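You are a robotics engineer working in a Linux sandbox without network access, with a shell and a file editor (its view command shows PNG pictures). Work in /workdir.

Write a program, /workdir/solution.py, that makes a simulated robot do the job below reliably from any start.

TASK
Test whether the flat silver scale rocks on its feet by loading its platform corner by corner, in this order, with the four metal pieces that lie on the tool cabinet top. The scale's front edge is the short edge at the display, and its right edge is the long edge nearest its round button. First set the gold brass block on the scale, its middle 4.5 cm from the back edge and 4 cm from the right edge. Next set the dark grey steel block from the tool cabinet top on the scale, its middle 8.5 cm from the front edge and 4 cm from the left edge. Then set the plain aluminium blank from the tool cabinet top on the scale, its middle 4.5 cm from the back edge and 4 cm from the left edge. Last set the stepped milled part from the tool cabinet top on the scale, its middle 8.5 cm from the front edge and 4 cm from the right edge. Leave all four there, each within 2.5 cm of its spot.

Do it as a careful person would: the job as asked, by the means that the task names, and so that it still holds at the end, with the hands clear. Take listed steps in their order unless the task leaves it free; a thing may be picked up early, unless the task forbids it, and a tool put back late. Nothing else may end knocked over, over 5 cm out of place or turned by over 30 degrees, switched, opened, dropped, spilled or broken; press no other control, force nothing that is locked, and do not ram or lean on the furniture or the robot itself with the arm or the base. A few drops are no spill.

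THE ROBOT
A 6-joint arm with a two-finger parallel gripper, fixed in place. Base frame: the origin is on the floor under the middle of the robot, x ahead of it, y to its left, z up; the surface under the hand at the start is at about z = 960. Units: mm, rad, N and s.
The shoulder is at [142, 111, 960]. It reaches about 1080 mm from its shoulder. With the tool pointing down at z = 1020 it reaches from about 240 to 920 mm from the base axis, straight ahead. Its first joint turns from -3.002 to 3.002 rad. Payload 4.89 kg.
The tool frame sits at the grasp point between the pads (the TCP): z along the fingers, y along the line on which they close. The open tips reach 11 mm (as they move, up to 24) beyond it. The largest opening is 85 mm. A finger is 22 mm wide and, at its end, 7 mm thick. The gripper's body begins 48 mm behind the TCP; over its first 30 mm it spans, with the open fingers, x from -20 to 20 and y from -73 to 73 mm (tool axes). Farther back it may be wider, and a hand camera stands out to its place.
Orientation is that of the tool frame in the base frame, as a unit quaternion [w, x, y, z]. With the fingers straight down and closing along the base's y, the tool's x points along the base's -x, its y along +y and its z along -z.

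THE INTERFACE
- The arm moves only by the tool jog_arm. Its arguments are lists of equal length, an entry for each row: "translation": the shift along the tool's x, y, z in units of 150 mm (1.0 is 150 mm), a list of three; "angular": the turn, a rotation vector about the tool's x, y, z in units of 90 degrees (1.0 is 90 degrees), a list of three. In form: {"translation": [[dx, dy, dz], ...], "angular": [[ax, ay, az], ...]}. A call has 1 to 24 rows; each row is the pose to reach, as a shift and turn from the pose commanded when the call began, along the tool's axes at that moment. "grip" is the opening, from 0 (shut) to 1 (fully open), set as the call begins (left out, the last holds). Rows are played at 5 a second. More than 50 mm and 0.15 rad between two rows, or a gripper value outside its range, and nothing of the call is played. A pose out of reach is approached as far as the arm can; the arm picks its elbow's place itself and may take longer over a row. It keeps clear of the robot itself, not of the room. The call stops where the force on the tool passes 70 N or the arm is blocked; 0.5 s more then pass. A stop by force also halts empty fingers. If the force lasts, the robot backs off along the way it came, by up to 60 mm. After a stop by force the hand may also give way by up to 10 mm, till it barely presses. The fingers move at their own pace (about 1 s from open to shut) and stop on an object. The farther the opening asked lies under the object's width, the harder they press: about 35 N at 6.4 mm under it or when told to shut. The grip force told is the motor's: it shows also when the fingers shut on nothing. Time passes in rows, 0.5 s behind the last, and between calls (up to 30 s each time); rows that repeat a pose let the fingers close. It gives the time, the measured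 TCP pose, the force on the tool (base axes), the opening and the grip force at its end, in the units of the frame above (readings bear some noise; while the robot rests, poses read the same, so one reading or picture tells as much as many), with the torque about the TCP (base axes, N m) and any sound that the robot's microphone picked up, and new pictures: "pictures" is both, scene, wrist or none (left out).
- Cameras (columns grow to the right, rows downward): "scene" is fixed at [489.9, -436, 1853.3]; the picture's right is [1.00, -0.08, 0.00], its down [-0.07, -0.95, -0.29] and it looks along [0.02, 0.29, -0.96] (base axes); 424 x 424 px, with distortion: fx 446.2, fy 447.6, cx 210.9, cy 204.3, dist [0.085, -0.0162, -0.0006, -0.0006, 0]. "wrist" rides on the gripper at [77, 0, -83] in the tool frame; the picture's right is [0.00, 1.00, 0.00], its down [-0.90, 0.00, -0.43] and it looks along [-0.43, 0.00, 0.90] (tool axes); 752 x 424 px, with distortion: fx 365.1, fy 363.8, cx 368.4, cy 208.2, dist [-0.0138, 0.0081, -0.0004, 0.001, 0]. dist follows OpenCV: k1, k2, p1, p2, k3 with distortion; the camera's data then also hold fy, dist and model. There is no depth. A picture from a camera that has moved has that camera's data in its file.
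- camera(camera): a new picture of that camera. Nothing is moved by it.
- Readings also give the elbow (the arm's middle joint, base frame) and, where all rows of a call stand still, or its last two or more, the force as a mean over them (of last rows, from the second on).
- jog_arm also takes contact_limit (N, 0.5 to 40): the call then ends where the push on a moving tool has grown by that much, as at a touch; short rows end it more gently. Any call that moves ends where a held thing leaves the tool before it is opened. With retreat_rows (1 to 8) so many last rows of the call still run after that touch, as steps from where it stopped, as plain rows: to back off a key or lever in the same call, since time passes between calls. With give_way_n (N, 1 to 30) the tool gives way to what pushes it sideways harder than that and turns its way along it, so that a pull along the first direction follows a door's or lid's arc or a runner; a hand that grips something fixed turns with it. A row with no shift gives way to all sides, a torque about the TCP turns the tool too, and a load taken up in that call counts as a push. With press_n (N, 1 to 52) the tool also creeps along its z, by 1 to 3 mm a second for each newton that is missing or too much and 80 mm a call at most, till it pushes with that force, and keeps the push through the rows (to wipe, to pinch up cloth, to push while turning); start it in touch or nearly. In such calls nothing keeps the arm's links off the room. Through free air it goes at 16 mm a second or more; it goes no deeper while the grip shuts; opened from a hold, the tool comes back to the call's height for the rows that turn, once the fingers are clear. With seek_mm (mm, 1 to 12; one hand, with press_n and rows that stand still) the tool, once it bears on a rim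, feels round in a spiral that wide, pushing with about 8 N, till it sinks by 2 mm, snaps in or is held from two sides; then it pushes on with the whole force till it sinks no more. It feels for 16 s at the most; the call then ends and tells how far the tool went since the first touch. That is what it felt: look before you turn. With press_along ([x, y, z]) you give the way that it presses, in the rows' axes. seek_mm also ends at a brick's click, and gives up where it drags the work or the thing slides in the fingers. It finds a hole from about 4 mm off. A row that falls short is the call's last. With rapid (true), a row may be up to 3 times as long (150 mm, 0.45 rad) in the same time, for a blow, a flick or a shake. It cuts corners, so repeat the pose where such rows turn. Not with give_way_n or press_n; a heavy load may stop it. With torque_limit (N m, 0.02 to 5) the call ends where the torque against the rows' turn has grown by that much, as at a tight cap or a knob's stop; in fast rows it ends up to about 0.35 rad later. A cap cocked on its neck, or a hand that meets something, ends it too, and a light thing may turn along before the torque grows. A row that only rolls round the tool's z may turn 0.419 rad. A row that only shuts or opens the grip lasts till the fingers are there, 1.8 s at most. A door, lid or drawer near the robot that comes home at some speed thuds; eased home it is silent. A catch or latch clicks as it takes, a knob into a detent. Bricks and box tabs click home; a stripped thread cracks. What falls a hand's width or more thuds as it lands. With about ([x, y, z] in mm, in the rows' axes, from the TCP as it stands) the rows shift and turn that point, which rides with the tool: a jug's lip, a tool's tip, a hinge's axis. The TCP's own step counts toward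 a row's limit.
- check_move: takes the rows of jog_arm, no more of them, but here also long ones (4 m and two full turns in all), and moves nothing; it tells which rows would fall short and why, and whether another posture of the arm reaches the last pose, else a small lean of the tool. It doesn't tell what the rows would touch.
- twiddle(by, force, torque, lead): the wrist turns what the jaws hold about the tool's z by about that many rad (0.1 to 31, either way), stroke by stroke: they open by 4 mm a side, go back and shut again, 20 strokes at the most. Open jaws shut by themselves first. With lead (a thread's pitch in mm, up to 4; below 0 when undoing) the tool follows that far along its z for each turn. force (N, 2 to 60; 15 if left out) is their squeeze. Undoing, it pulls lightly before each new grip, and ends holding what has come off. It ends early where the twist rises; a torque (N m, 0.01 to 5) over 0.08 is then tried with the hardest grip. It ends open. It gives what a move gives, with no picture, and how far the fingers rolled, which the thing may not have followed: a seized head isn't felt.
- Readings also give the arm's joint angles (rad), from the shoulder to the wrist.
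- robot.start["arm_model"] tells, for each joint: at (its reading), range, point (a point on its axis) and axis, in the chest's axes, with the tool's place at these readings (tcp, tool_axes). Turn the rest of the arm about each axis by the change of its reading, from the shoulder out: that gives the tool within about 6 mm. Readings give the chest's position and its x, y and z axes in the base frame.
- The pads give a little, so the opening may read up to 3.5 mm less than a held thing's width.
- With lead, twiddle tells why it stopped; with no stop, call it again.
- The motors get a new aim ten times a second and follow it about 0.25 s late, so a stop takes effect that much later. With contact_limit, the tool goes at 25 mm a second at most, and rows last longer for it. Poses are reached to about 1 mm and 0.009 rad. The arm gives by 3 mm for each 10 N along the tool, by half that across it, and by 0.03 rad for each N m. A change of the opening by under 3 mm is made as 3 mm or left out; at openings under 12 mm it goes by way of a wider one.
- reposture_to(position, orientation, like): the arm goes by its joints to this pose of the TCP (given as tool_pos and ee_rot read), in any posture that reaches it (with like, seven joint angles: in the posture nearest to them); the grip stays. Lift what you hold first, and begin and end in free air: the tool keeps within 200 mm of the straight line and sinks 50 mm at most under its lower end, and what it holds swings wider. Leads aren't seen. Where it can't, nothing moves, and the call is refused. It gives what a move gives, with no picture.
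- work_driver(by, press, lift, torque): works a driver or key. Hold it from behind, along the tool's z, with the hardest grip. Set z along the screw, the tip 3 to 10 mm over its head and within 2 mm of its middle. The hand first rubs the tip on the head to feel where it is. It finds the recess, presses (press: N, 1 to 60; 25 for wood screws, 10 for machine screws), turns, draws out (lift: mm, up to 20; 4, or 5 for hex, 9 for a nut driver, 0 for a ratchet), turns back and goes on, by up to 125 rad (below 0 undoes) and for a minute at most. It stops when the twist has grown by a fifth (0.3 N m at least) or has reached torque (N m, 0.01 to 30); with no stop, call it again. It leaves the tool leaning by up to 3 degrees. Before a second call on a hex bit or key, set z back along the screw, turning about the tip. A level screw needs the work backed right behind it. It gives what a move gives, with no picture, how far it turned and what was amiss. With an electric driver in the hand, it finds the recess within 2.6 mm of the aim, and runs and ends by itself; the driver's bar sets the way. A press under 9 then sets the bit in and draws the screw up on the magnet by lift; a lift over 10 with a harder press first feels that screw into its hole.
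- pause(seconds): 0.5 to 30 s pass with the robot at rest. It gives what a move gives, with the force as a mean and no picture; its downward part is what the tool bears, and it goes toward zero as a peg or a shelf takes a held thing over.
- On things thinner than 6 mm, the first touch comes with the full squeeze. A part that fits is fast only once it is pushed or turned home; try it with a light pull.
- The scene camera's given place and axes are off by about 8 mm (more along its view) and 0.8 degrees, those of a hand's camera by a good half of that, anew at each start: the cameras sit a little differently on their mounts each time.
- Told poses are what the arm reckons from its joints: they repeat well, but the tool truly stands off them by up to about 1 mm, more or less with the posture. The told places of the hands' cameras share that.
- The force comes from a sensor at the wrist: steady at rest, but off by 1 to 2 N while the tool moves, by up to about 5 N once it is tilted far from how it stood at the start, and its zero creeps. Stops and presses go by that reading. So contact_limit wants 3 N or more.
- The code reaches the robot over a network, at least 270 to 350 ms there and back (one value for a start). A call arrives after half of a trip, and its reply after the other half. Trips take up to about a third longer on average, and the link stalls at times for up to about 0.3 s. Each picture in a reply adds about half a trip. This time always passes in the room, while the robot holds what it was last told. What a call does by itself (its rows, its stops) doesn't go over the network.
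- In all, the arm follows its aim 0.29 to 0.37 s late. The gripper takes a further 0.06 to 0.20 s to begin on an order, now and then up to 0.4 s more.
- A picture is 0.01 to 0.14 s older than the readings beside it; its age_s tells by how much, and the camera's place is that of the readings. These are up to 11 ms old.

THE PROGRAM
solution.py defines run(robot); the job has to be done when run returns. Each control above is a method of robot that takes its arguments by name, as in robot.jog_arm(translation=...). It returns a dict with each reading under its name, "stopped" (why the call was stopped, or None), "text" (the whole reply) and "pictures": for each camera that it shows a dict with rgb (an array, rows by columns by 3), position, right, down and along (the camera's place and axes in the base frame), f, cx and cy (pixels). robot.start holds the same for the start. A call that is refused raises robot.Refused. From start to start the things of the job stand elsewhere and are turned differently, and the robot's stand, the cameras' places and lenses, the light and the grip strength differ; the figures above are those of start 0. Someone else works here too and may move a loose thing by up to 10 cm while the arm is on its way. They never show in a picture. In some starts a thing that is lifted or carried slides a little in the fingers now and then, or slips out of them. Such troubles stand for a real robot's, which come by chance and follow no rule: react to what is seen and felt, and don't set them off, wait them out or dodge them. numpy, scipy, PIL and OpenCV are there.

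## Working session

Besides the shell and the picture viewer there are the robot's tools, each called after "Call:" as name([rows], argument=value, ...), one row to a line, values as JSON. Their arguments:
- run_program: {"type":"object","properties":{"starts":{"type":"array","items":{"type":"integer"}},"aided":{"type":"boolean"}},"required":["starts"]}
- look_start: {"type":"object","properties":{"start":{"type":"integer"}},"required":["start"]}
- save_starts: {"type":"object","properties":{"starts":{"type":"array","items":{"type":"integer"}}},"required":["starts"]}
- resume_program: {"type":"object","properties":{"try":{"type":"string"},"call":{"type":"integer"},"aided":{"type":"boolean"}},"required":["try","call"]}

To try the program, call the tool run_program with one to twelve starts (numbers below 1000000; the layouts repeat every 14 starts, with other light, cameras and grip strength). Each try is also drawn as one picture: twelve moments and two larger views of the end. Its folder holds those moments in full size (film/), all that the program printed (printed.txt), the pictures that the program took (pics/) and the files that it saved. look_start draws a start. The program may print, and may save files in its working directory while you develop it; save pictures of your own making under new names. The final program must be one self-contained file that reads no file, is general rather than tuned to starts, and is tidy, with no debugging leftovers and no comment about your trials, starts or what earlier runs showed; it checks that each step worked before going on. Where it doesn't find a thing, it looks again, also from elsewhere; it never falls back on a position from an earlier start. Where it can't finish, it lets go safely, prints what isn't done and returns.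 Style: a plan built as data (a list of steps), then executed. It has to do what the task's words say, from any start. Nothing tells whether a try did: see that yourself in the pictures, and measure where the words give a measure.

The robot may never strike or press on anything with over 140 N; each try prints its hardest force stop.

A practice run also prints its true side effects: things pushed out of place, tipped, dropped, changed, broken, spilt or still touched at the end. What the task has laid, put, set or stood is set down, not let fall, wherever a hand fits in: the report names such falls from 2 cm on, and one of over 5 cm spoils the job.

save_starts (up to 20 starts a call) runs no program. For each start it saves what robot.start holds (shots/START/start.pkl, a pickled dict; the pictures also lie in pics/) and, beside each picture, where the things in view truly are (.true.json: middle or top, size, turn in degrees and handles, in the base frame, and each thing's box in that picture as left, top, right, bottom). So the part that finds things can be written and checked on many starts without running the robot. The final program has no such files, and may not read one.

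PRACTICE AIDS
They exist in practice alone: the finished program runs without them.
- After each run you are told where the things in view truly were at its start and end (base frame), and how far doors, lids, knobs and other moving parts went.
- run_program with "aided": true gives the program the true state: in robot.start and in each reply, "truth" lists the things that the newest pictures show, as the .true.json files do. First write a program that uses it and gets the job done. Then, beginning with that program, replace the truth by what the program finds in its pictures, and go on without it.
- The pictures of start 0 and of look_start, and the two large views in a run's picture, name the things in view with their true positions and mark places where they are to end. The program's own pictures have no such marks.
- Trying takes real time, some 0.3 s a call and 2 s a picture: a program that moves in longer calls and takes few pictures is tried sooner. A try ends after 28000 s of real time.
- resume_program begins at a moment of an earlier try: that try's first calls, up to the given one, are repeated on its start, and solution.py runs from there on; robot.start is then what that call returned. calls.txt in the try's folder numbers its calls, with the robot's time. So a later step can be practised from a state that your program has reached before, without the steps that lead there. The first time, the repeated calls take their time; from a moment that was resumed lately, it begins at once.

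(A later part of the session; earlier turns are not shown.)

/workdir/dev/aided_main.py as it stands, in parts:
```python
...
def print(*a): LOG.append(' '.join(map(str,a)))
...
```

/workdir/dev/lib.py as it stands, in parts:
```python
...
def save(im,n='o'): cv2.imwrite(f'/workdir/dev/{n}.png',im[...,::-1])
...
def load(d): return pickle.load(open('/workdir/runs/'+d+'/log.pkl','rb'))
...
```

```bash
cd /workdir; python - <<'E'
import numpy as np
# scale middle, brass, steel, blank, stepped: true end positions from the reports
R={5000:[(517,-375),(502,-297),(503,-425),(438,-362),(566,-362)],5001:[(590,-378),(575,-300),(576,-428),(511,-365),(639,-364)],
5002:[(551,-339),(537,-259),(538,-388),(474,-324),(601,-323)],5003:[(625,-342),(611,-264),(612,-393),(547,-328),(675,-328)],
5004:[(482,-341),(468,-263),(469,-391),(405,-328),(532,-326)],5005:[(588,-376),(574,-299),(574,-426),(511,-362),(638,-362)],
5006:[(542,-303),(527,-224),(529,-353),(466,-289),(590,-287)],5007:[(519,-307),(505,-230),(505,-355),(442,-292),(569,-292)],
5008:[(574,-291),(560,-213),(560,-341),(496,-276),(625,-278)],5009:[(514,-302),(500,-224),(501,-352),(437,-288),(564,-288)],
5010:[(513,-301),(499,-224),(500,-350),(437,-286),(564,-287)],5011:[(553,-341),(538,-264),(537,-389),(475,-328),(601,-328)]}
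G=np.array([(-14.1,77.8),(-14.1,-49.5),(-77.8,14.1),(49.5,14.1)])
print('worst miss per try, mm',[round(float(np.linalg.norm(np.array(v[1:])-v[0]-G,axis=1).max()),1) for v in R.values()])
E
ls runs/019_start5006; sed -n '8,16p' runs/019_start5006/calls.txt | cut -c1-200; grep -c "left the tool" runs/019_*/calls.txt | paste -sd' '; md5sum solution.py
```

```text
worst miss per try, mm [1.6, 1.6, 2.2, 1.9, 1.4, 0.8, 2.4, 1.5, 1.9, 1.2, 2.0, 2.4]
calls.txt
film
film.png
pics
printed.txt
solution.py
8 59.8 s jog_arm
9 63.1 s jog_arm
10 66.0 s jog_arm
11 68.4 s jog_arm
12 70.9 s jog_arm
13 73.3 s jog_arm
14 76.2 s jog_arm
15 80.3 s jog_arm
16 86.2 s jog_arm
runs/019_start5000/calls.txt:0 runs/019_start5001/calls.txt:0 runs/019_start5002/calls.txt:0 runs/019_start5003/calls.txt:0 runs/019_start5004/calls.txt:0 runs/019_start5005/calls.txt:0 runs/019_start5006/calls.txt:0 runs/019_start5007/calls.txt:0 runs/019_start5008/calls.txt:0 runs/019_start5009/calls.txt:0 runs/019_start5010/calls.txt:0 runs/019_start5011/calls.txt:0
d3a5216a5ce85c3c579e49c1d1d230fd  solution.py
```

View /workdir/runs/019_start5006/film.png

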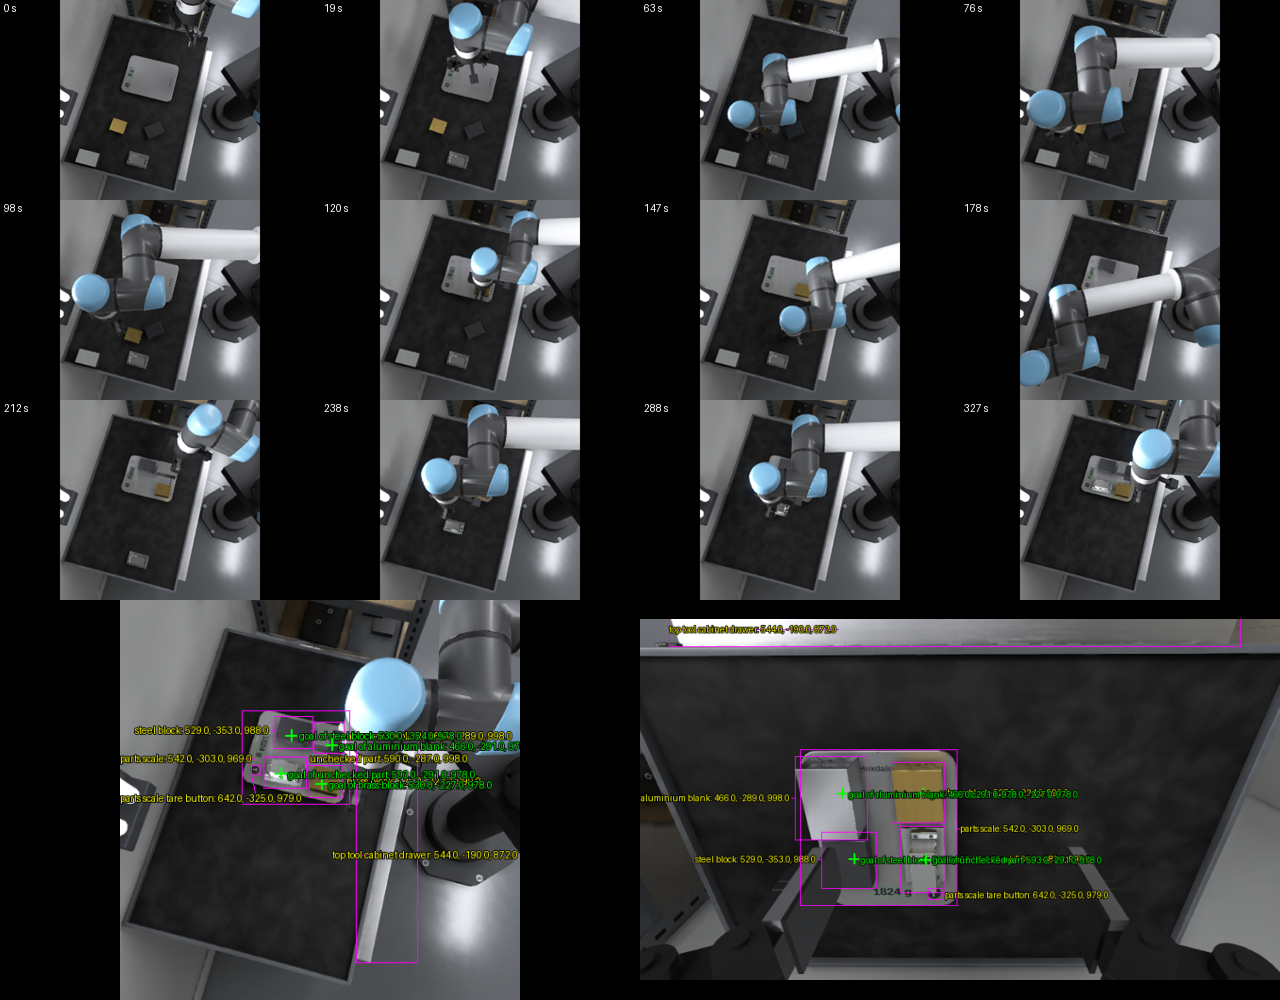

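```bash
cd /workdir; md5sum solution.py; wc -l solution.py; python3 -c "import ast;ast.parse(open('solution.py').read());print('ok')"; grep -nE "open\(|truth|pickle|imwrite|imread|np\.save|np\.load" solution.py; ls; ls -d */ | head -30; ls tries 2>/dev/null | tail -20
```

```text
d3a5216a5ce85c3c579e49c1d1d230fd  solution.py
1511 solution.py
ok
dev
pics
runs
shots
solution.py
start0
dev/
pics/
runs/
shots/
start0/
```

```bash
cd /workdir; for f in $(find . -name printed.txt -newer solution.py | sort); do echo "== $f"; cat $f; done; find . -name printed.txt | sort | tail -14
```

```text
== ./runs/019_start5000/printed.txt
Done: the four pieces stand on their spots.
== ./runs/019_start5001/printed.txt
Done: the four pieces stand on their spots.
== ./runs/019_start5002/printed.txt
Done: the four pieces stand on their spots.
== ./runs/019_start5003/printed.txt
Done: the four pieces stand on their spots.
== ./runs/019_start5004/printed.txt
Done: the four pieces stand on their spots.
== ./runs/019_start5005/printed.txt
Done: the four pieces stand on their spots.
== ./runs/019_start5006/printed.txt
Done: the four pieces stand on their spots.
== ./runs/019_start5007/printed.txt
Done: the four pieces stand on their spots.
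== ./runs/019_start5008/printed.txt
Done: the four pieces stand on their spots.
== ./runs/019_start5009/printed.txt
Done: the four pieces stand on their spots.
== ./runs/019_start5010/printed.txt
Done: the four pieces stand on their spots.
== ./runs/019_start5011/printed.txt
Done: the four pieces stand on their spots.
./runs/018_start4/printed.txt
./runs/018_start5/printed.txt
./runs/019_start5000/printed.txt
./runs/019_start5001/printed.txt
./runs/019_start5002/printed.txt
./runs/019_start5003/printed.txt
./runs/019_start5004/printed.txt
./runs/019_start5005/printed.txt
./runs/019_start5006/printed.txt
./runs/019_start5007/printed.txt
./runs/019_start5008/printed.txt
./runs/019_start5009/printed.txt
./runs/019_start5010/printed.txt
./runs/019_start5011/printed.txt
```

```bash
cd /workdir/runs; ls 019_start5003 019_start5003/film; ls 019_start5003/pics | head -50; ls | grep 019; for s in 5000 5003 5006 5010; do echo == $s; cat 019_start$s/calls.txt | cut -c1-110 | awk '{printf "%s | ", $0} END {print ""}' | cut -c1-3500; done
```

```text
019_start5003:
calls.txt
film
film.png
pics
printed.txt
solution.py

019_start5003/film:
00_0s.png
01_13s.png
02_62s.png
03_73s.png
04_91s.png
05_104s.png
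06_127s.png
07_144s.png
08_179s.png
09_203s.png
10_242s.png
11_266s.png
000_scene.json
000_scene.png
000_wrist.json
000_wrist.png
001_wrist.json
001_wrist.png
002_wrist.json
002_wrist.png
004_wrist.json
004_wrist.png
005_wrist.json
005_wrist.png
007_wrist.json
007_wrist.png
008_wrist.json
008_wrist.png
010_wrist.json
010_wrist.png
012_wrist.json
012_wrist.png
013_wrist.json
013_wrist.png
018_wrist.json
018_wrist.png
026_wrist.json
026_wrist.png
028_wrist.json
028_wrist.png
029_wrist.json
029_wrist.png
031_wrist.json
031_wrist.png
035_wrist.json
035_wrist.png
043_wrist.json
043_wrist.png
045_wrist.json
045_wrist.png
047_wrist.json
047_wrist.png
048_wrist.json
048_wrist.png
054_wrist.json
054_wrist.png
061_wrist.json
061_wrist.png
062_wrist.json
062_wrist.png
064_wrist.json
064_wrist.png
019_start5000
019_start5001
019_start5002
019_start5003
019_start5004
019_start5005
019_start5006
019_start5007
019_start5008
019_start5009
019_start5010
019_start5011
== 5000
1 4.1 s jog_arm | 2 7.3 s jog_arm | 3 9.8 s jog_arm | 4 13.1 s jog_arm | 5 17.7 s jog_arm | 6 23.2 s jog_arm | 7 55.0 s jog_arm | 8 57.6 s jog_arm | 9 60.7 s jog_arm | 10 63.6 s jog_arm | 11 65.8 s jog_arm | 12 69.0 s jog_arm | 13 71.6 s jog_arm | 14 72.9 s pause | 15 76.7 s jog_arm | 16 78.3 s jog_arm | 17 80.7 s jog_arm | 18 83.2 s jog_arm | 19 87.4 s jog_arm | 20 90.1 s jog_arm | 21 93.2 s jog_arm | 22 96.1 s jog_arm | 23 98.3 s jog_arm | 24 102.5 s jog_arm | 25 104.7 s jog_arm | 26 106.0 s pause | 27 109.8 s jog_arm | 28 111.4 s jog_arm | 29 113.8 s jog_arm | 30 116.2 s jog_arm | 31 125.7 s jog_arm | 32 128.5 s jog_arm | 33 131.6 s jog_arm | 34 134.4 s jog_arm | 35 136.6 s jog_arm | 36 142.0 s jog_arm | 37 144.3 s jog_arm | 38 146.7 s jog_arm | 39 148.0 s pause | 40 151.9 s jog_arm | 41 153.5 s jog_arm | 42 155.9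 s jog_arm | 43 158.3 s jog_arm | 44 165.7 s jog_arm | 45 168.2 s jog_arm | 46 171.2 s jog_arm | 47 174.1 s jog_arm | 48 176.3 s jog_arm | 49 180.9 s jog_arm | 50 183.2 s jog_arm | 51 184.5 s pause | 52 188.2 s jog_arm | 53 189.8 s jog_arm | 54 192.2 s jog_arm | 55 194.6 s jog_arm | 56 197.3 s jog_arm | 57 200.9 s jog_arm | 58 203.9 s jog_arm | 
== 5003
1 3.9 s jog_arm | 2 7.1 s jog_arm | 3 9.3 s jog_arm | 4 12.6 s jog_arm | 5 17.5 s jog_arm | 6 23.0 s jog_arm | 7 56.1 s jog_arm | 8 58.7 s jog_arm | 9 61.7 s jog_arm | 10 64.6 s jog_arm | 11 66.7 s jog_arm | 12 70.5 s jog_arm | 13 72.9 s jog_arm | 14 74.2 s pause | 15 78.1 s jog_arm | 16 79.7 s jog_arm | 17 82.0 s jog_arm | 18 84.4 s jog_arm | 19 88.6 s jog_arm | 20 91.4 s jog_arm | 21 94.5 s jog_arm | 22 97.3 s jog_arm | 23 99.4 s jog_arm | 24 103.6 s jog_arm | 25 105.8 s jog_arm | 26 107.1 s pause | 27 110.9 s jog_arm | 28 112.5 s jog_arm | 29 114.8 s jog_arm | 30 117.2 s jog_arm | 31 127.3 s jog_arm | 32 130.3 s jog_arm | 33 133.4 s jog_arm | 34 136.0 s jog_arm | 35 138.2 s jog_arm | 36 143.6 s jog_arm | 37 146.2 s jog_arm | 38 148.5 s jog_arm | 39 149.8 s pause | 40 153.7 s jog_arm | 41 155.2 s jog_arm | 42 157.8 s jog_arm | 43 160.2 s jog_arm | 44 168.6 s jog_arm | 45 171.2 s jog_arm | 46 174.2 s jog_arm | 47 176.9 s jog_arm | 48 179.0 s jog_arm | 49 181.1 s jog_arm | 50 183.5 s jog_arm | 51 186.3 s jog_arm | 52 190.3 s jog_arm | 53 197.6 s jog_arm | 54 199.8 s jog_arm | 55 202.8 s jog_arm | 56 205.9 s jog_arm | 57 208.0 s jog_arm | 58 210.9 s jog_arm | 59 213.5 s jog_arm | 60 215.8 s jog_arm | 61 218.6 s jog_arm | 62 222.6 s jog_arm | 63 229.1 s jog_arm | 64 231.8 s jog_arm | 65 234.8 s jog_arm | 66 237.4 s jog_arm | 67 239.6 s jog_arm | 68 242.3 s jog_arm | 69 244.7 s jog_arm | 70 246.1 s pause | 71 249.9 s jog_arm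 | 72 251.4 s jog_arm | 73 253.6 s jog_arm | 74 256.0 s jog_arm | 75 258.7 s jog_arm | 76 262.3 s jog_arm | 77 265.3 s jog_arm | 
== 5006
1 4.2 s jog_arm | 2 7.5 s jog_arm | 3 10.0 s jog_arm | 4 13.3 s jog_arm | 5 18.6 s jog_arm | 6 24.2 s jog_arm | 7 57.2 s jog_arm | 8 59.8 s jog_arm | 9 63.1 s jog_arm | 10 66.0 s jog_arm | 11 68.4 s jog_arm | 12 70.9 s jog_arm | 13 73.3 s jog_arm | 14 76.2 s jog_arm | 15 80.3 s jog_arm | 16 86.2 s jog_arm | 17 89.0 s jog_arm | 18 91.3 s jog_arm | 19 94.0 s jog_arm | 20 98.2 s jog_arm | 21 105.4 s jog_arm | 22 108.2 s jog_arm | 23 111.3 s jog_arm | 24 114.3 s jog_arm | 25 116.6 s jog_arm | 26 120.3 s jog_arm | 27 123.0 s jog_arm | 28 124.3 s pause | 29 127.6 s jog_arm | 30 129.4 s jog_arm | 31 131.8 s jog_arm | 32 134.3 s jog_arm | 33 138.6 s jog_arm | 34 141.4 s jog_arm | 35 144.5 s jog_arm | 36 147.5 s jog_arm | 37 149.7 s jog_arm | 38 154.2 s jog_arm | 39 156.6 s jog_arm | 40 158.0 s pause | 41 161.9 s jog_arm | 42 163.6 s jog_arm | 43 166.0 s jog_arm | 44 168.5 s jog_arm | 45 177.8 s jog_arm | 46 180.6 s jog_arm | 47 183.7 s jog_arm | 48 186.9 s jog_arm | 49 189.1 s jog_arm | 50 194.6 s jog_arm | 51 197.4 s jog_arm | 52 200.0 s jog_arm | 53 201.4 s pause | 54 205.3 s jog_arm | 55 206.9 s jog_arm | 56 209.8 s jog_arm | 57 212.3 s jog_arm | 58 218.9 s jog_arm | 59 221.6 s jog_arm | 60 224.7 s jog_arm | 61 227.8 s jog_arm | 62 230.1 s jog_arm | 63 233.1 s jog_arm | 64 235.7 s jog_arm | 65 238.2 s jog_arm | 66 241.1 s jog_arm | 67 245.2 s jog_arm | 68 255.0 s jog_arm | 69 257.5 s jog_arm | 70 260.6 s jog_arm | 71 263.5 s jog_arm | 72 265.8 s jog_arm | 73 268.2 s jog_arm | 74 270.7 s jog_arm | 75 273.2 s jog_arm | 76 276.1 s jog_arm | 77 280.2 s jog_arm | 78 287.9 s jog_arm | 79 290.4 s jog_arm | 80 293.5 s jog_arm | 81 296.6 s jog_arm |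 82 298.9 s jog_arm | 83 301.5 s jog_arm | 84 304.1 s jog_arm | 85 305.5 s pause | 86 309.3 s jog_arm | 87 311.0 s jog_arm | 88 313.5 s jog_arm | 89 316.0 s jog_arm | 90 320.0 s jog_arm | 91 323.7 s jog_arm | 92 326.7 s jog_arm | 
== 5010
1 4.0 s jog_arm | 2 7.3 s jog_arm | 3 9.7 s jog_arm | 4 13.0 s jog_arm | 5 17.7 s jog_arm | 6 23.2 s jog_arm | 7 54.9 s jog_arm | 8 57.7 s jog_arm | 9 59.9 s jog_arm | 10 65.4 s jog_arm | 11 69.4 s jog_arm | 12 75.7 s jog_arm | 13 78.3 s jog_arm | 14 81.3 s jog_arm | 15 84.5 s jog_arm | 16 86.6 s jog_arm | 17 91.8 s jog_arm | 18 94.5 s jog_arm | 19 95.8 s pause | 20 99.6 s jog_arm | 21 101.1 s jog_arm | 22 103.3 s jog_arm | 23 105.7 s jog_arm | 24 111.3 s jog_arm | 25 113.9 s jog_arm | 26 117.0 s jog_arm | 27 119.9 s jog_arm | 28 122.1 s jog_arm | 29 124.0 s jog_arm | 30 126.7 s jog_arm | 31 129.1 s jog_arm | 32 131.9 s jog_arm | 33 136.0 s jog_arm | 34 141.4 s jog_arm | 35 144.1 s jog_arm | 36 147.2 s jog_arm | 37 150.0 s jog_arm | 38 152.2 s jog_arm | 39 156.4 s jog_arm | 40 158.7 s jog_arm | 41 160.0 s pause | 42 163.7 s jog_arm | 43 165.3 s jog_arm | 44 167.9 s jog_arm | 45 170.3 s jog_arm | 46 179.7 s jog_arm | 47 182.2 s jog_arm | 48 185.3 s jog_arm | 49 188.2 s jog_arm | 50 190.3 s jog_arm | 51 195.7 s jog_arm | 52 198.1 s jog_arm | 53 200.3 s jog_arm | 54 201.7 s pause | 55 205.5 s jog_arm | 56 207.1 s jog_arm | 57 209.7 s jog_arm | 58 212.1 s jog_arm | 59 218.5 s jog_arm | 60 220.8 s jog_arm | 61 223.9 s jog_arm | 62 226.8 s jog_arm | 63 228.9 s jog_arm | 64 233.3 s jog_arm | 65 235.7 s jog_arm | 66 237.0 s pause | 67 240.5 s jog_arm | 68 242.1 s jog_arm | 69 244.5 s jog_arm | 70 246.8 s jog_arm | 71 249.6 s jog_arm | 72 253.3 s jog_arm | 73 256.2 s jog_arm | 
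```

View /workdir/runs/019_start5003/film.png

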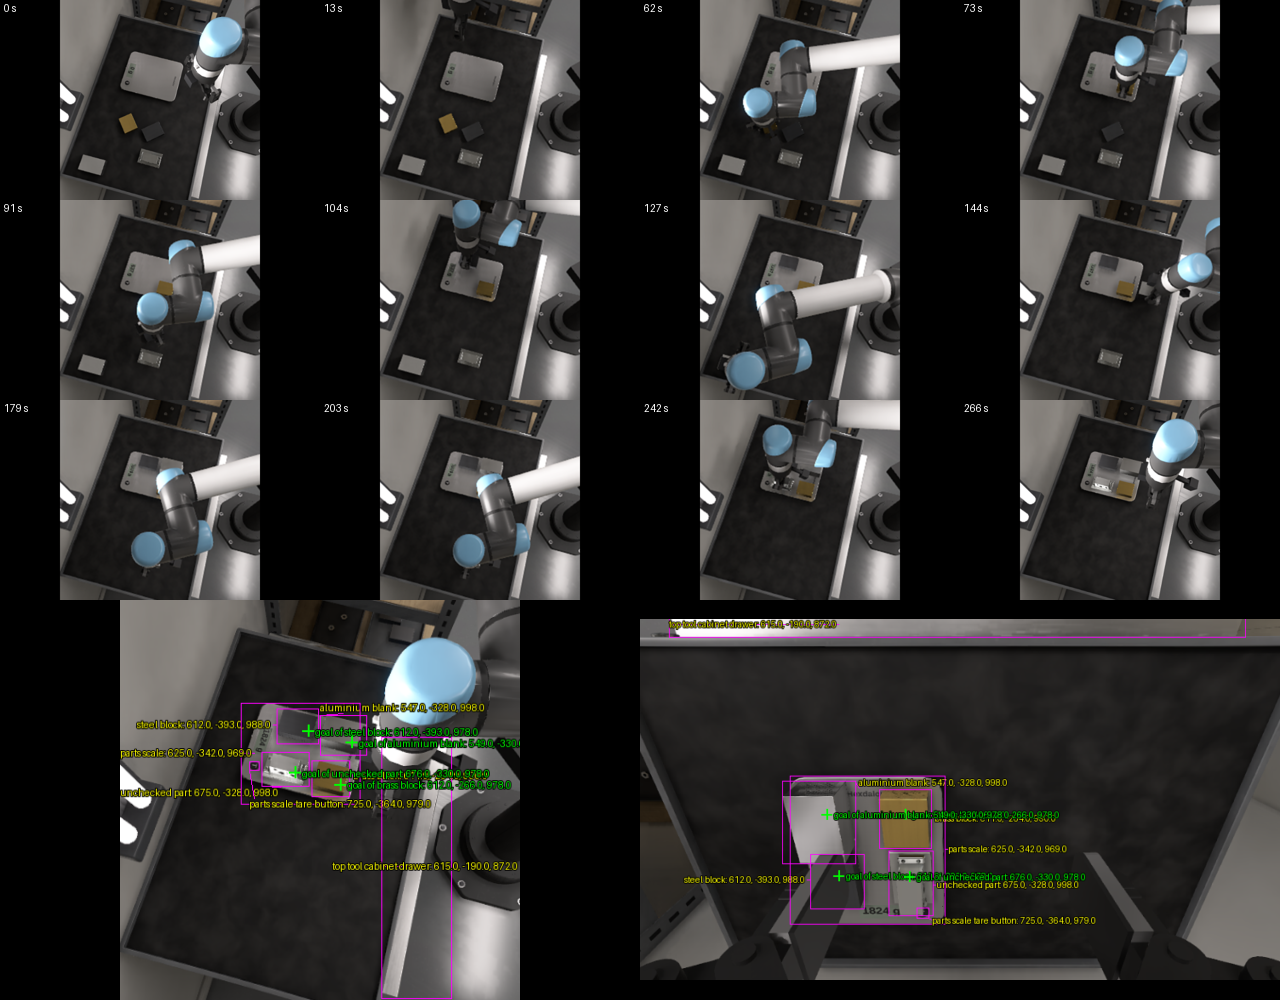

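View /workdir/runs/019_start5010/film.png

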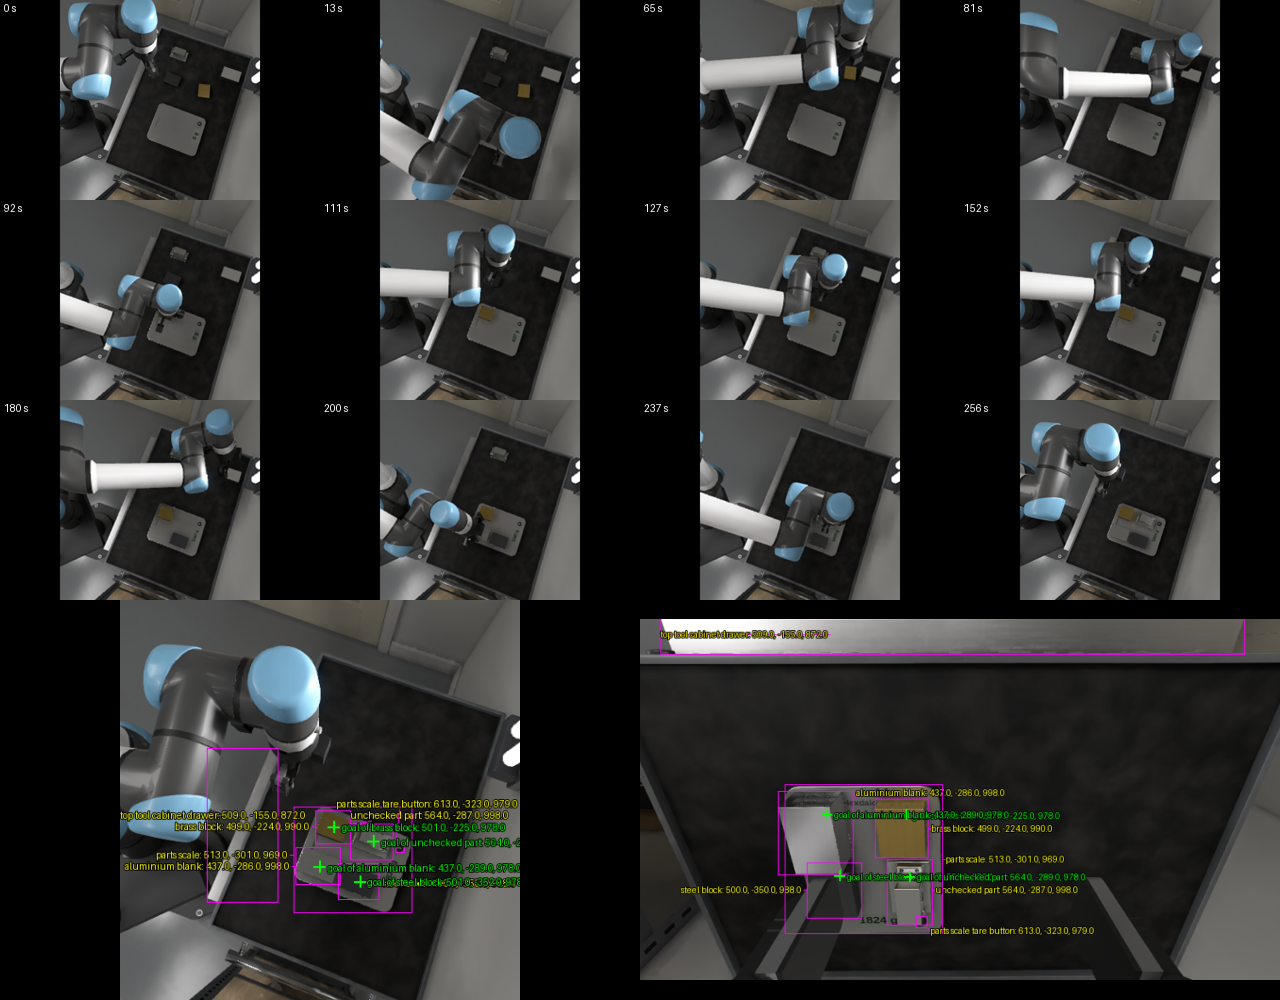

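```bash
cd /workdir; grep -n "^def \|^class \|    def " solution.py | tail -50; sed -n '/^def carry/,/^def run/p' solution.py | head -220
```

```text
1019:def carry_route(kinematics, start, end, grasp, shape, scale, cabinet, others):
1050:def eased(steps):
1059:class Arm:
1064:    def __init__(self, robot):
1070:    def pose(self):
1075:    def opening(self):
1079:    def support(self):
1083:    def follow(self, poses, opening=None, pictures=None, **options):
1104:    def rows_through(self, poses):
1113:    def steps(self, a, b, row_shift=ROW_SHIFT):
1118:    def line(self, a, b, row_shift=ROW_SHIFT):
1121:    def move(self, target, row_shift=ROW_SHIFT, **options):
1124:    def feel(self, target, limit, row_shift, **options):
1131:    def set_fingers(self, opening, rows=3):
1134:    def rest(self, seconds=0.5):
1146:class Unfinished(Exception):
1151:class Load:
1160:    def spot(self):
1165:class Job:
1166:    def __init__(self, robot):
1175:    def view(self):
1179:    def rooms(self, pose):
1184:    def travel(self, target):
1202:    def vantage(self, target, distance, swing):
1212:    def look_at(self, targets, distance, swings):
1217:    def look_all_over(self, swing):
1223:    def find_cabinet(self):
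1239:    def sight_scale_in(self, views):
1243:    def settle_scale(self, views, rough):
1252:    def adopt_mount(self, views, sighted):
1261:    def survey(self):
1291:    def find_scale(self):
1298:    def take_stock(self, views):
1304:    def find_piece(self, shape):
1319:    def miss_of(self, load):
1326:    def aim(self, load):
1343:    def still_there(self, shape):
1349:    def grip(self, shape, grasp):
1366:    def holds(self, grasp):
1369:    def measure_hold(self, shape, grasp):
1384:    def carry(self, route):
1393:    def set_down(self, place):
1406:    def let_go(self):
1411:    def draw_back(self):
1418:    def attempt(self, load):
1442:    def place(self, load):
1452:    def check(self, loads):
1466:    def stand_clear(self):
1481:class Step:
1500:def run(robot):
def carry_route(kinematics, start, end, grasp, shape, scale, cabinet, others):
    """Tool poses that take a held piece to just over its place, low and round the other pieces."""
    held = grasp.hold.inverse().to_world(shape_points(shape))
    hand = hand_points(grasp.width)
    load = np.vstack([held, *(box_points(*box, 40) for box in finger_boxes(grasp.width)[::2])])
    tracks = (ground_track(start, end, load, scale, cabinet, others), np.array([start.p[:2], end.p[:2]]))
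    for track in tracks:
        run = np.r_[0, np.cumsum(np.linalg.norm(np.diff(track, axis=0), axis=1) + 1e-6)]
        swing = np.linalg.norm(turn_vector(start.R.T @ end.R))
        share = eased(max(run[-1] / 22, swing / 0.075, 2))
        poses, heights = [], []
        for s in np.r_[0, share]:
            pose = kinematics.between(start, end, min(1.0, s / 0.8))
            pose = Pose(np.array([*(np.interp(s * run[-1], run, c) for c in track.T), 0.0]), pose.R)
            points = pose.to_world(np.vstack([held, hand]))
            height = PLATFORM_Z + CARRY_GAP - points[:len(held), 2].min()
            for body in others:
                corners = body.corners()[:, 2]
                near = body.distance(points * [1, 1, 0] + [0, 0, corners.min() + 2]) < 6
                if near.any():
                    height = max(height, corners.max() + CARRY_GAP - points[near, 2].min())
            poses.append(pose)
            heights.append(height)
        heights = ndimage.uniform_filter1d(ndimage.maximum_filter1d(heights, 5, mode="nearest"), 3, mode="nearest")
        route = [pose.shifted(height * UP) for pose, height in zip(poses, heights)]
        if all(kinematics.reaches(pose) and cabinet.distance(pose.to_world(HAND_BODY)).min() > 8
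               for pose in route[::2]):
            return route
    return None


def eased(steps):
    """Shares of a way, from just after 0 to 1, in about that many even steps but slow at both ends."""
    count = int(np.ceil(steps)) + 2
    pace = np.minimum(1.0, np.minimum(np.arange(1, count + 1), np.arange(count, 0, -1)) / 3)
    return np.cumsum(pace) / pace.sum()


# ---------------------------------------------------------------- moving

class Arm:
    """The robot's controls in terms of tool poses; keeps the latest reply."""

    MOST_ROWS, ROW_SHIFT, ROW_TURN = 22, 42.0, 0.125

    def __init__(self, robot):
        self.robot, self.reply = robot, robot.start
        self.kinematics = Kinematics(robot.start)
        self.lost_hold = False      # whether a thing has left the fingers since they were last set

    @property
    def pose(self):
        w, x, y, z = self.reply["ee_rot"]
        return Pose(np.array(self.reply["tool_pos"], float), Rotation.from_quat([x, y, z, w]).as_matrix())

    @property
    def opening(self):
        return self.reply["grip_width"]

    @property
    def support(self):
        """The upward force on the tool."""
        return self.reply["contact_force"][2]

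    def follow(self, poses, opening=None, pictures=None, **options):
        """Goes through the poses, a row each. Returns why it stopped early, or None."""
        if opening is not None:
            options["grip"] = float(np.clip(opening / FULL_OPENING, 0, 1))
            self.lost_hold = False
        poses = list(poses)
        while poses:
            rows = self.rows_through(poses[:self.MOST_ROWS])
            rest = poses[self.MOST_ROWS:]
            rows, poses = rows[:self.MOST_ROWS], rows[self.MOST_ROWS:] + rest
            steps = [self.pose.inverse() @ pose for pose in rows]
            if pictures and not poses:
                options["pictures"] = pictures
            self.reply = self.robot.jog_arm(translation=[(s.p / 150).tolist() for s in steps],
                                            angular=[(turn_vector(s.R) / (np.pi / 2)).tolist() for s in steps],
                                            **options)
            if self.reply["stopped"]:
                self.lost_hold |= "left the tool" in self.reply["stopped"]
                return self.reply["stopped"]
        return None

    def rows_through(self, poses):
        """The poses, with more put in between where a step would be too long for one row."""
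        rows, last = [], self.pose
        for pose in poses:
            count = int(np.ceil(max(self.steps(last, pose) / 1.08, 1)))
            rows += [self.kinematics.between(last, pose, (i + 1) / count) for i in range(count)]
            last = pose
        return rows

    def steps(self, a, b, row_shift=ROW_SHIFT):
        swing = abs(self.kinematics.heading(a) - self.kinematics.heading(b))
        swing = max(swing, np.linalg.norm(turn_vector(a.R.T @ b.R)))
        return max(np.linalg.norm(b.p - a.p) / row_shift, swing / self.ROW_TURN)

    def line(self, a, b, row_shift=ROW_SHIFT):
        return [self.kinematics.between(a, b, s) for s in eased(self.steps(a, b, row_shift))]

    def move(self, target, row_shift=ROW_SHIFT, **options):
        return self.follow(self.line(self.pose, target, row_shift), **options)

    def feel(self, target, limit, row_shift, **options):
        """Creeps towards the target. Returns why it stopped: a touch, for one."""
        start = self.pose
        count = int(np.ceil(max(self.steps(start, target, row_shift), 1)))
        return self.follow([self.kinematics.between(start, target, (i + 1) / count) for i in range(count)],
                           contact_limit=limit, **options)

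    def set_fingers(self, opening, rows=3):
        return self.follow([self.pose] * rows, opening=opening)

    def rest(self, seconds=0.5):
        self.reply = self.robot.pause(seconds=seconds)


# ---------------------------------------------------------------- the job

ON_SPOT, STILL_ON_SPOT = 10.0, 18.0     # how far off a piece may be when set down, and at the end
MOST_ATTEMPTS = 16
LAST_LOOK = 42.0                        # the fingers are still over all pieces this far behind a grasp
SIGHT_LINE = np.array([-np.sin(0.34), 0.0, np.cos(0.34)])   # tool axes; passes clear of the fingers


class Unfinished(Exception):
    """The job can't go on."""


@dataclass(frozen=True)
class Load:
    """A piece and its spot, measured from the scale's front or back edge and its left or right edge."""
    shape: Shape
    end: str
    from_end: float
    side: str
    from_side: float

    @property
    def spot(self):
        return ({"right": 1, "left": -1}[self.side] * (SCALE.size[0] / 2 - self.from_side),
                {"back": 1, "front": -1}[self.end] * (SCALE.size[1] / 2 - self.from_end))


class Job:
    def __init__(self, robot):
        self.arm, self.bench = Arm(robot), Bench()
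        self.kinematics = self.arm.kinematics
        self.eye = self.arm.pose.to_local(np.array(robot.start["pictures"]["wrist"]["position"], float))
        self.mount = None
        self.held = self.left_at = None

    # ---- getting about and looking

    def view(self):
        """The hand camera's picture in the latest reply."""
        return View(self.arm.reply["pictures"]["wrist"], self.mount, self.arm.pose, self.arm.opening)

    def rooms(self, pose):
        """How far the open hand is from the wall and lamps, and over the tallest thing there may be."""
        points = pose.to_world(OPEN_HAND)
        return np.array([self.bench.cabinet.distance(points).min(), points[:, 2].min() - PLATFORM_Z - BLANK.size[2]])

    def travel(self, target):
        """Takes the empty hand to a pose, over all things and clear of the wall. Returns the view from there."""
        start, cabinet = self.arm.pose, self.bench.cabinet.pose
        needed = np.minimum.reduce([self.rooms(start) - 2, self.rooms(target) - 2, [25.0, 20.0]])
        over_front = []
        for pose in (start, target):
            x, y, z = cabinet.to_local(pose.p)
            over_front.append(Pose(cabinet.to_world([x, min(y, -30.0), max(z, 170.0)]), pose.R))
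        for stops in ([start, target], [start, start.backed(50), target.backed(50), target],
                      [start, *over_front, target]):
            rows = [row for a, b in zip(stops, stops[1:]) for row in self.arm.line(a, b)]
            if all((self.rooms(row) >= needed).all() and self.kinematics.reaches(row) for row in rows[1::2]):
                break
        stopped = self.arm.follow(rows, opening=FULL_OPENING, pictures="wrist")
        if stopped:
            raise Unfinished(f"the arm was stopped on its way ({stopped})")
        return self.view()

    def vantage(self, target, distance, swing):
        """A free pose from which the camera looks at the target, turned by swing from facing the wall."""
        facing_wall = self.bench.cabinet.pose.yaw + np.pi / 2
        for share, lean in itertools.product((1.0, 0.7, 0.4, 0.0), np.radians([0, 10, 20, 30])):
            axes = hand_axes(facing_wall + share * swing, lean)
            pose = Pose(target - axes @ (self.eye + distance * SIGHT_LINE), axes)
            if (self.rooms(pose) > [50, 20]).all() and self.kinematics.reaches(pose):
                return pose
        return None

    def look_at(self, targets, distance, swings):
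        poses = [self.vantage(np.r_[target[:2], TOP_Z], distance, swing)
                 for swing in np.radians(swings) for target in targets]
        return [self.travel(pose) for pose in [pose for pose in poses if pose] or [self.arm.pose]]

    def look_all_over(self, swing):
        places = ((150, -80), (-150, -80), (-150, 80), (150, 80))
        return self.look_at([self.bench.cabinet.pose.to_world([x, y, 0]) for x, y in places], 370, [swing])

    # ---- finding things

    def find_cabinet(self):
        """Finds the cabinet top with the scene camera or else, from high up on the near side, with the hand's."""
        scene = View(self.arm.reply["pictures"]["scene"])
        seen, heading = sight_cabinet(scene), np.arctan2(scene.middle[1], scene.middle[0])
        for swing in np.radians([0, -35, 35]):
            lookout = Pose(scene.middle + turn_z(heading) @ [-150.0, 0.0, 400.0], hand_axes(heading + swing))
            if seen.score < SURE and self.kinematics.reaches(lookout):
                self.arm.move(lookout, opening=FULL_OPENING, pictures="both")
                views = (View(self.arm.reply["pictures"]["scene"]), self.view())
                seen = best_of([seen, *map(sight_cabinet, views)])
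        if seen.score < LIKELY:
            raise Unfinished("the tool cabinet top wasn't found")
        pose = seen.body.pose
        wall_behind = pose.R[:2, 1] @ pose.p[:2] > 0
        self.bench.cabinet = standing(CABINET, pose.p, pose.yaw + (0.0 if wall_behind else np.pi), TOP_Z)
```

```bash
cd /workdir; cat > /tmp/sheet.py <<'E'
import glob, os, json
from PIL import Image, ImageDraw
sel={5003:(45,72),5006:(8,27),50060:(59,86),5010:(6,41)}
tiles=[]
for s,(a,b) in sel.items():
    n=s if s<10000 else s//10
    for f in sorted(glob.glob(f'runs/019_start{n}/pics/*_wrist.png')):
        k=int(os.path.basename(f)[:3])
        if a<=k<=b:
            im=Image.open(f).convert('RGB').resize((250,141))
            j=json.load(open(f[:-4]+'.json'))
            d=ImageDraw.Draw(im); d.rectangle([0,0,130,11],fill='black'); d.text((2,0),f"{n} #{k} z={j['position'][2]:.0f}",fill='yellow')
            tiles.append(im)
C=7;R=(len(tiles)+C-1)//C
sh=Image.new('RGB',(250*C,141*R))
for i,t in enumerate(tiles): sh.paste(t,(250*(i%C),141*(i//C)))
sh.save('dev/final_slips.png'); print(len(tiles))
E
python3 /tmp/sheet.py; sed -n 1343,1450p solution.py
```

```text
43
    def still_there(self, shape):
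        """Whether the latest picture, taken from close by, shows the piece where it is expected."""
        piece = self.bench.pieces[shape]
        seen = follow_edges([self.view()], piece, self.bench.others(shape), spread=CLOSE_SPREAD)
        return seen.support > 0.7 and seen.body.pose.gap_to(piece.pose) < 6

    def grip(self, shape, grasp):
        """Goes down round the piece and shuts the fingers. Returns whether they hold it; if not, backs off."""
        arm = self.arm
        hover, pick = arm.pose, self.bench.pieces[shape].pose @ grasp.hold
        ready = (not arm.move(pick.backed(LAST_LOOK), opening=grasp.opening, pictures="wrist")
                 and self.still_there(shape)
                 and not arm.feel(pick, 8, 5, pictures="wrist")
                 and self.still_there(shape))
        if ready:
            arm.set_fingers(0, rows=5)
            if self.holds(grasp):
                self.held = grasp
                return True
            arm.set_fingers(grasp.opening)
        arm.move(hover, 25)
        return False

    def holds(self, grasp):
        return not self.arm.lost_hold and abs(self.arm.opening - grasp.width) < 5

    def measure_hold(self, shape, grasp):
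        """The grasp as the latest picture shows it, in case the piece has slid in the fingers."""
        tool, view = self.arm.pose, View(self.arm.reply["pictures"]["wrist"], self.mount)
        expected = tool @ grasp.hold.inverse()
        fingers = [fingers_at(tool, grasp.width)]
        guesses = [fit([view], Body(shape, expected.shifted(tool.R @ slide)), fingers, (20, 12, 12, 7), FREE_SPREAD)
                   for slide in ((0, 0, 0), (0, 0, 7), (0, 0, 14), (0, 0, 21), (7, 0, 5), (-7, 0, 5))]
        unslid, *slid = (follow_edges([view], guess, fingers, 2.0, FREE_SPREAD) for guess in guesses)
        seen = max(slid, key=lambda sighting: sighting.edge_score)
        if seen.edge_score < unslid.edge_score + 0.1:
            seen = unslid
        if seen.edge_score < LIKELY or not 4 < seen.body.pose.gap_to(expected) < 35:
            return grasp
        return replace(grasp, hold=seen.body.pose.inverse() @ tool)

    def carry(self, route):
        """Lifts the piece and follows the route. Returns whether it is still in the hand at the end."""
        stopped = self.arm.move(route[0], 12) or self.arm.follow(route[1:], pictures="wrist")
        if not self.holds(self.held):
            self.let_go()
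        elif stopped:
            self.set_down(self.arm.pose)
        return self.held is not None

    def set_down(self, place):
        """Lowers the piece over the given tool pose and lets go. Returns whether it was felt to rest by then."""
        arm, borne = self.arm, False
        arm.rest()
        hanging = arm.support
        for _ in range(3):
            if self.holds(self.held) and not borne:
                arm.feel(Pose(np.r_[place.p[:2], TOP_Z], place.R), 8, 2)
                arm.follow([arm.pose.shifted(-2 * UP)] * 3)
                borne = self.holds(self.held) and arm.support > hanging + 3
        self.let_go()
        return borne

    def let_go(self):
        self.arm.set_fingers(self.held.release)
        self.held, self.left_at = None, self.arm.pose
        self.draw_back()

    def draw_back(self):
        """Draws the fingers up from between the things."""
        pose = self.arm.pose
        ways = [pose.backed(HOVER + 20), pose.backed(HOVER), pose.shifted(HOVER * UP)]
        free = [way for way in ways if self.rooms(way)[0] > 10 and self.kinematics.reaches(way)]
        self.arm.move((free or ways)[0], 25, pictures="wrist")

    def attempt(self, load):
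        """Takes the piece to its spot once. Returns whether it was set down there."""
        bench, shape = self.bench, load.shape
        grasp = self.aim(load)
        if grasp is None:
            return False
        place = resting_at(shape, bench.scale, load.spot, grasp).pose @ grasp.hold
        route = carry_route(self.kinematics, bench.pieces[shape].pose @ grasp.hold, place, grasp, shape,
                            bench.scale, bench.cabinet, bench.others(shape))
        if route is None or not self.grip(shape, grasp):
            return False
        pick, delivered = self.arm.pose, False
        if self.carry(route):
            grasp = self.measure_hold(shape, grasp)
            carried = Body(shape, self.arm.pose @ grasp.hold.inverse())
            if bench.confirm_scale([self.view()], [carried, *bench.others(shape)]):
                place = resting_at(shape, bench.scale, load.spot, grasp).pose @ grasp.hold
                delivered = self.carry([Pose(np.r_[place.p[:2], self.arm.pose.p[2]], place.R)]) and self.set_down(place)
            elif self.carry(route[::-1]):
                self.set_down(pick)
        left = self.left_at @ grasp.hold.inverse()
        bench.pieces[shape] = standing(shape, left.p, left.yaw, bench.floor_under(left.p))
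        return delivered

    def place(self, load):
        """Tries till the piece has been set down, not dropped, and is seen to stand on its spot."""
        for _ in range(MOST_ATTEMPTS):
            delivered = self.attempt(load)
            if not delivered or load.shape not in self.take_stock([self.view()]):
                self.find_piece(load.shape)
            if delivered and self.miss_of(load) < ON_SPOT:
                return
        raise Unfinished(f"the {load.shape.name} couldn't be set on its spot")
```

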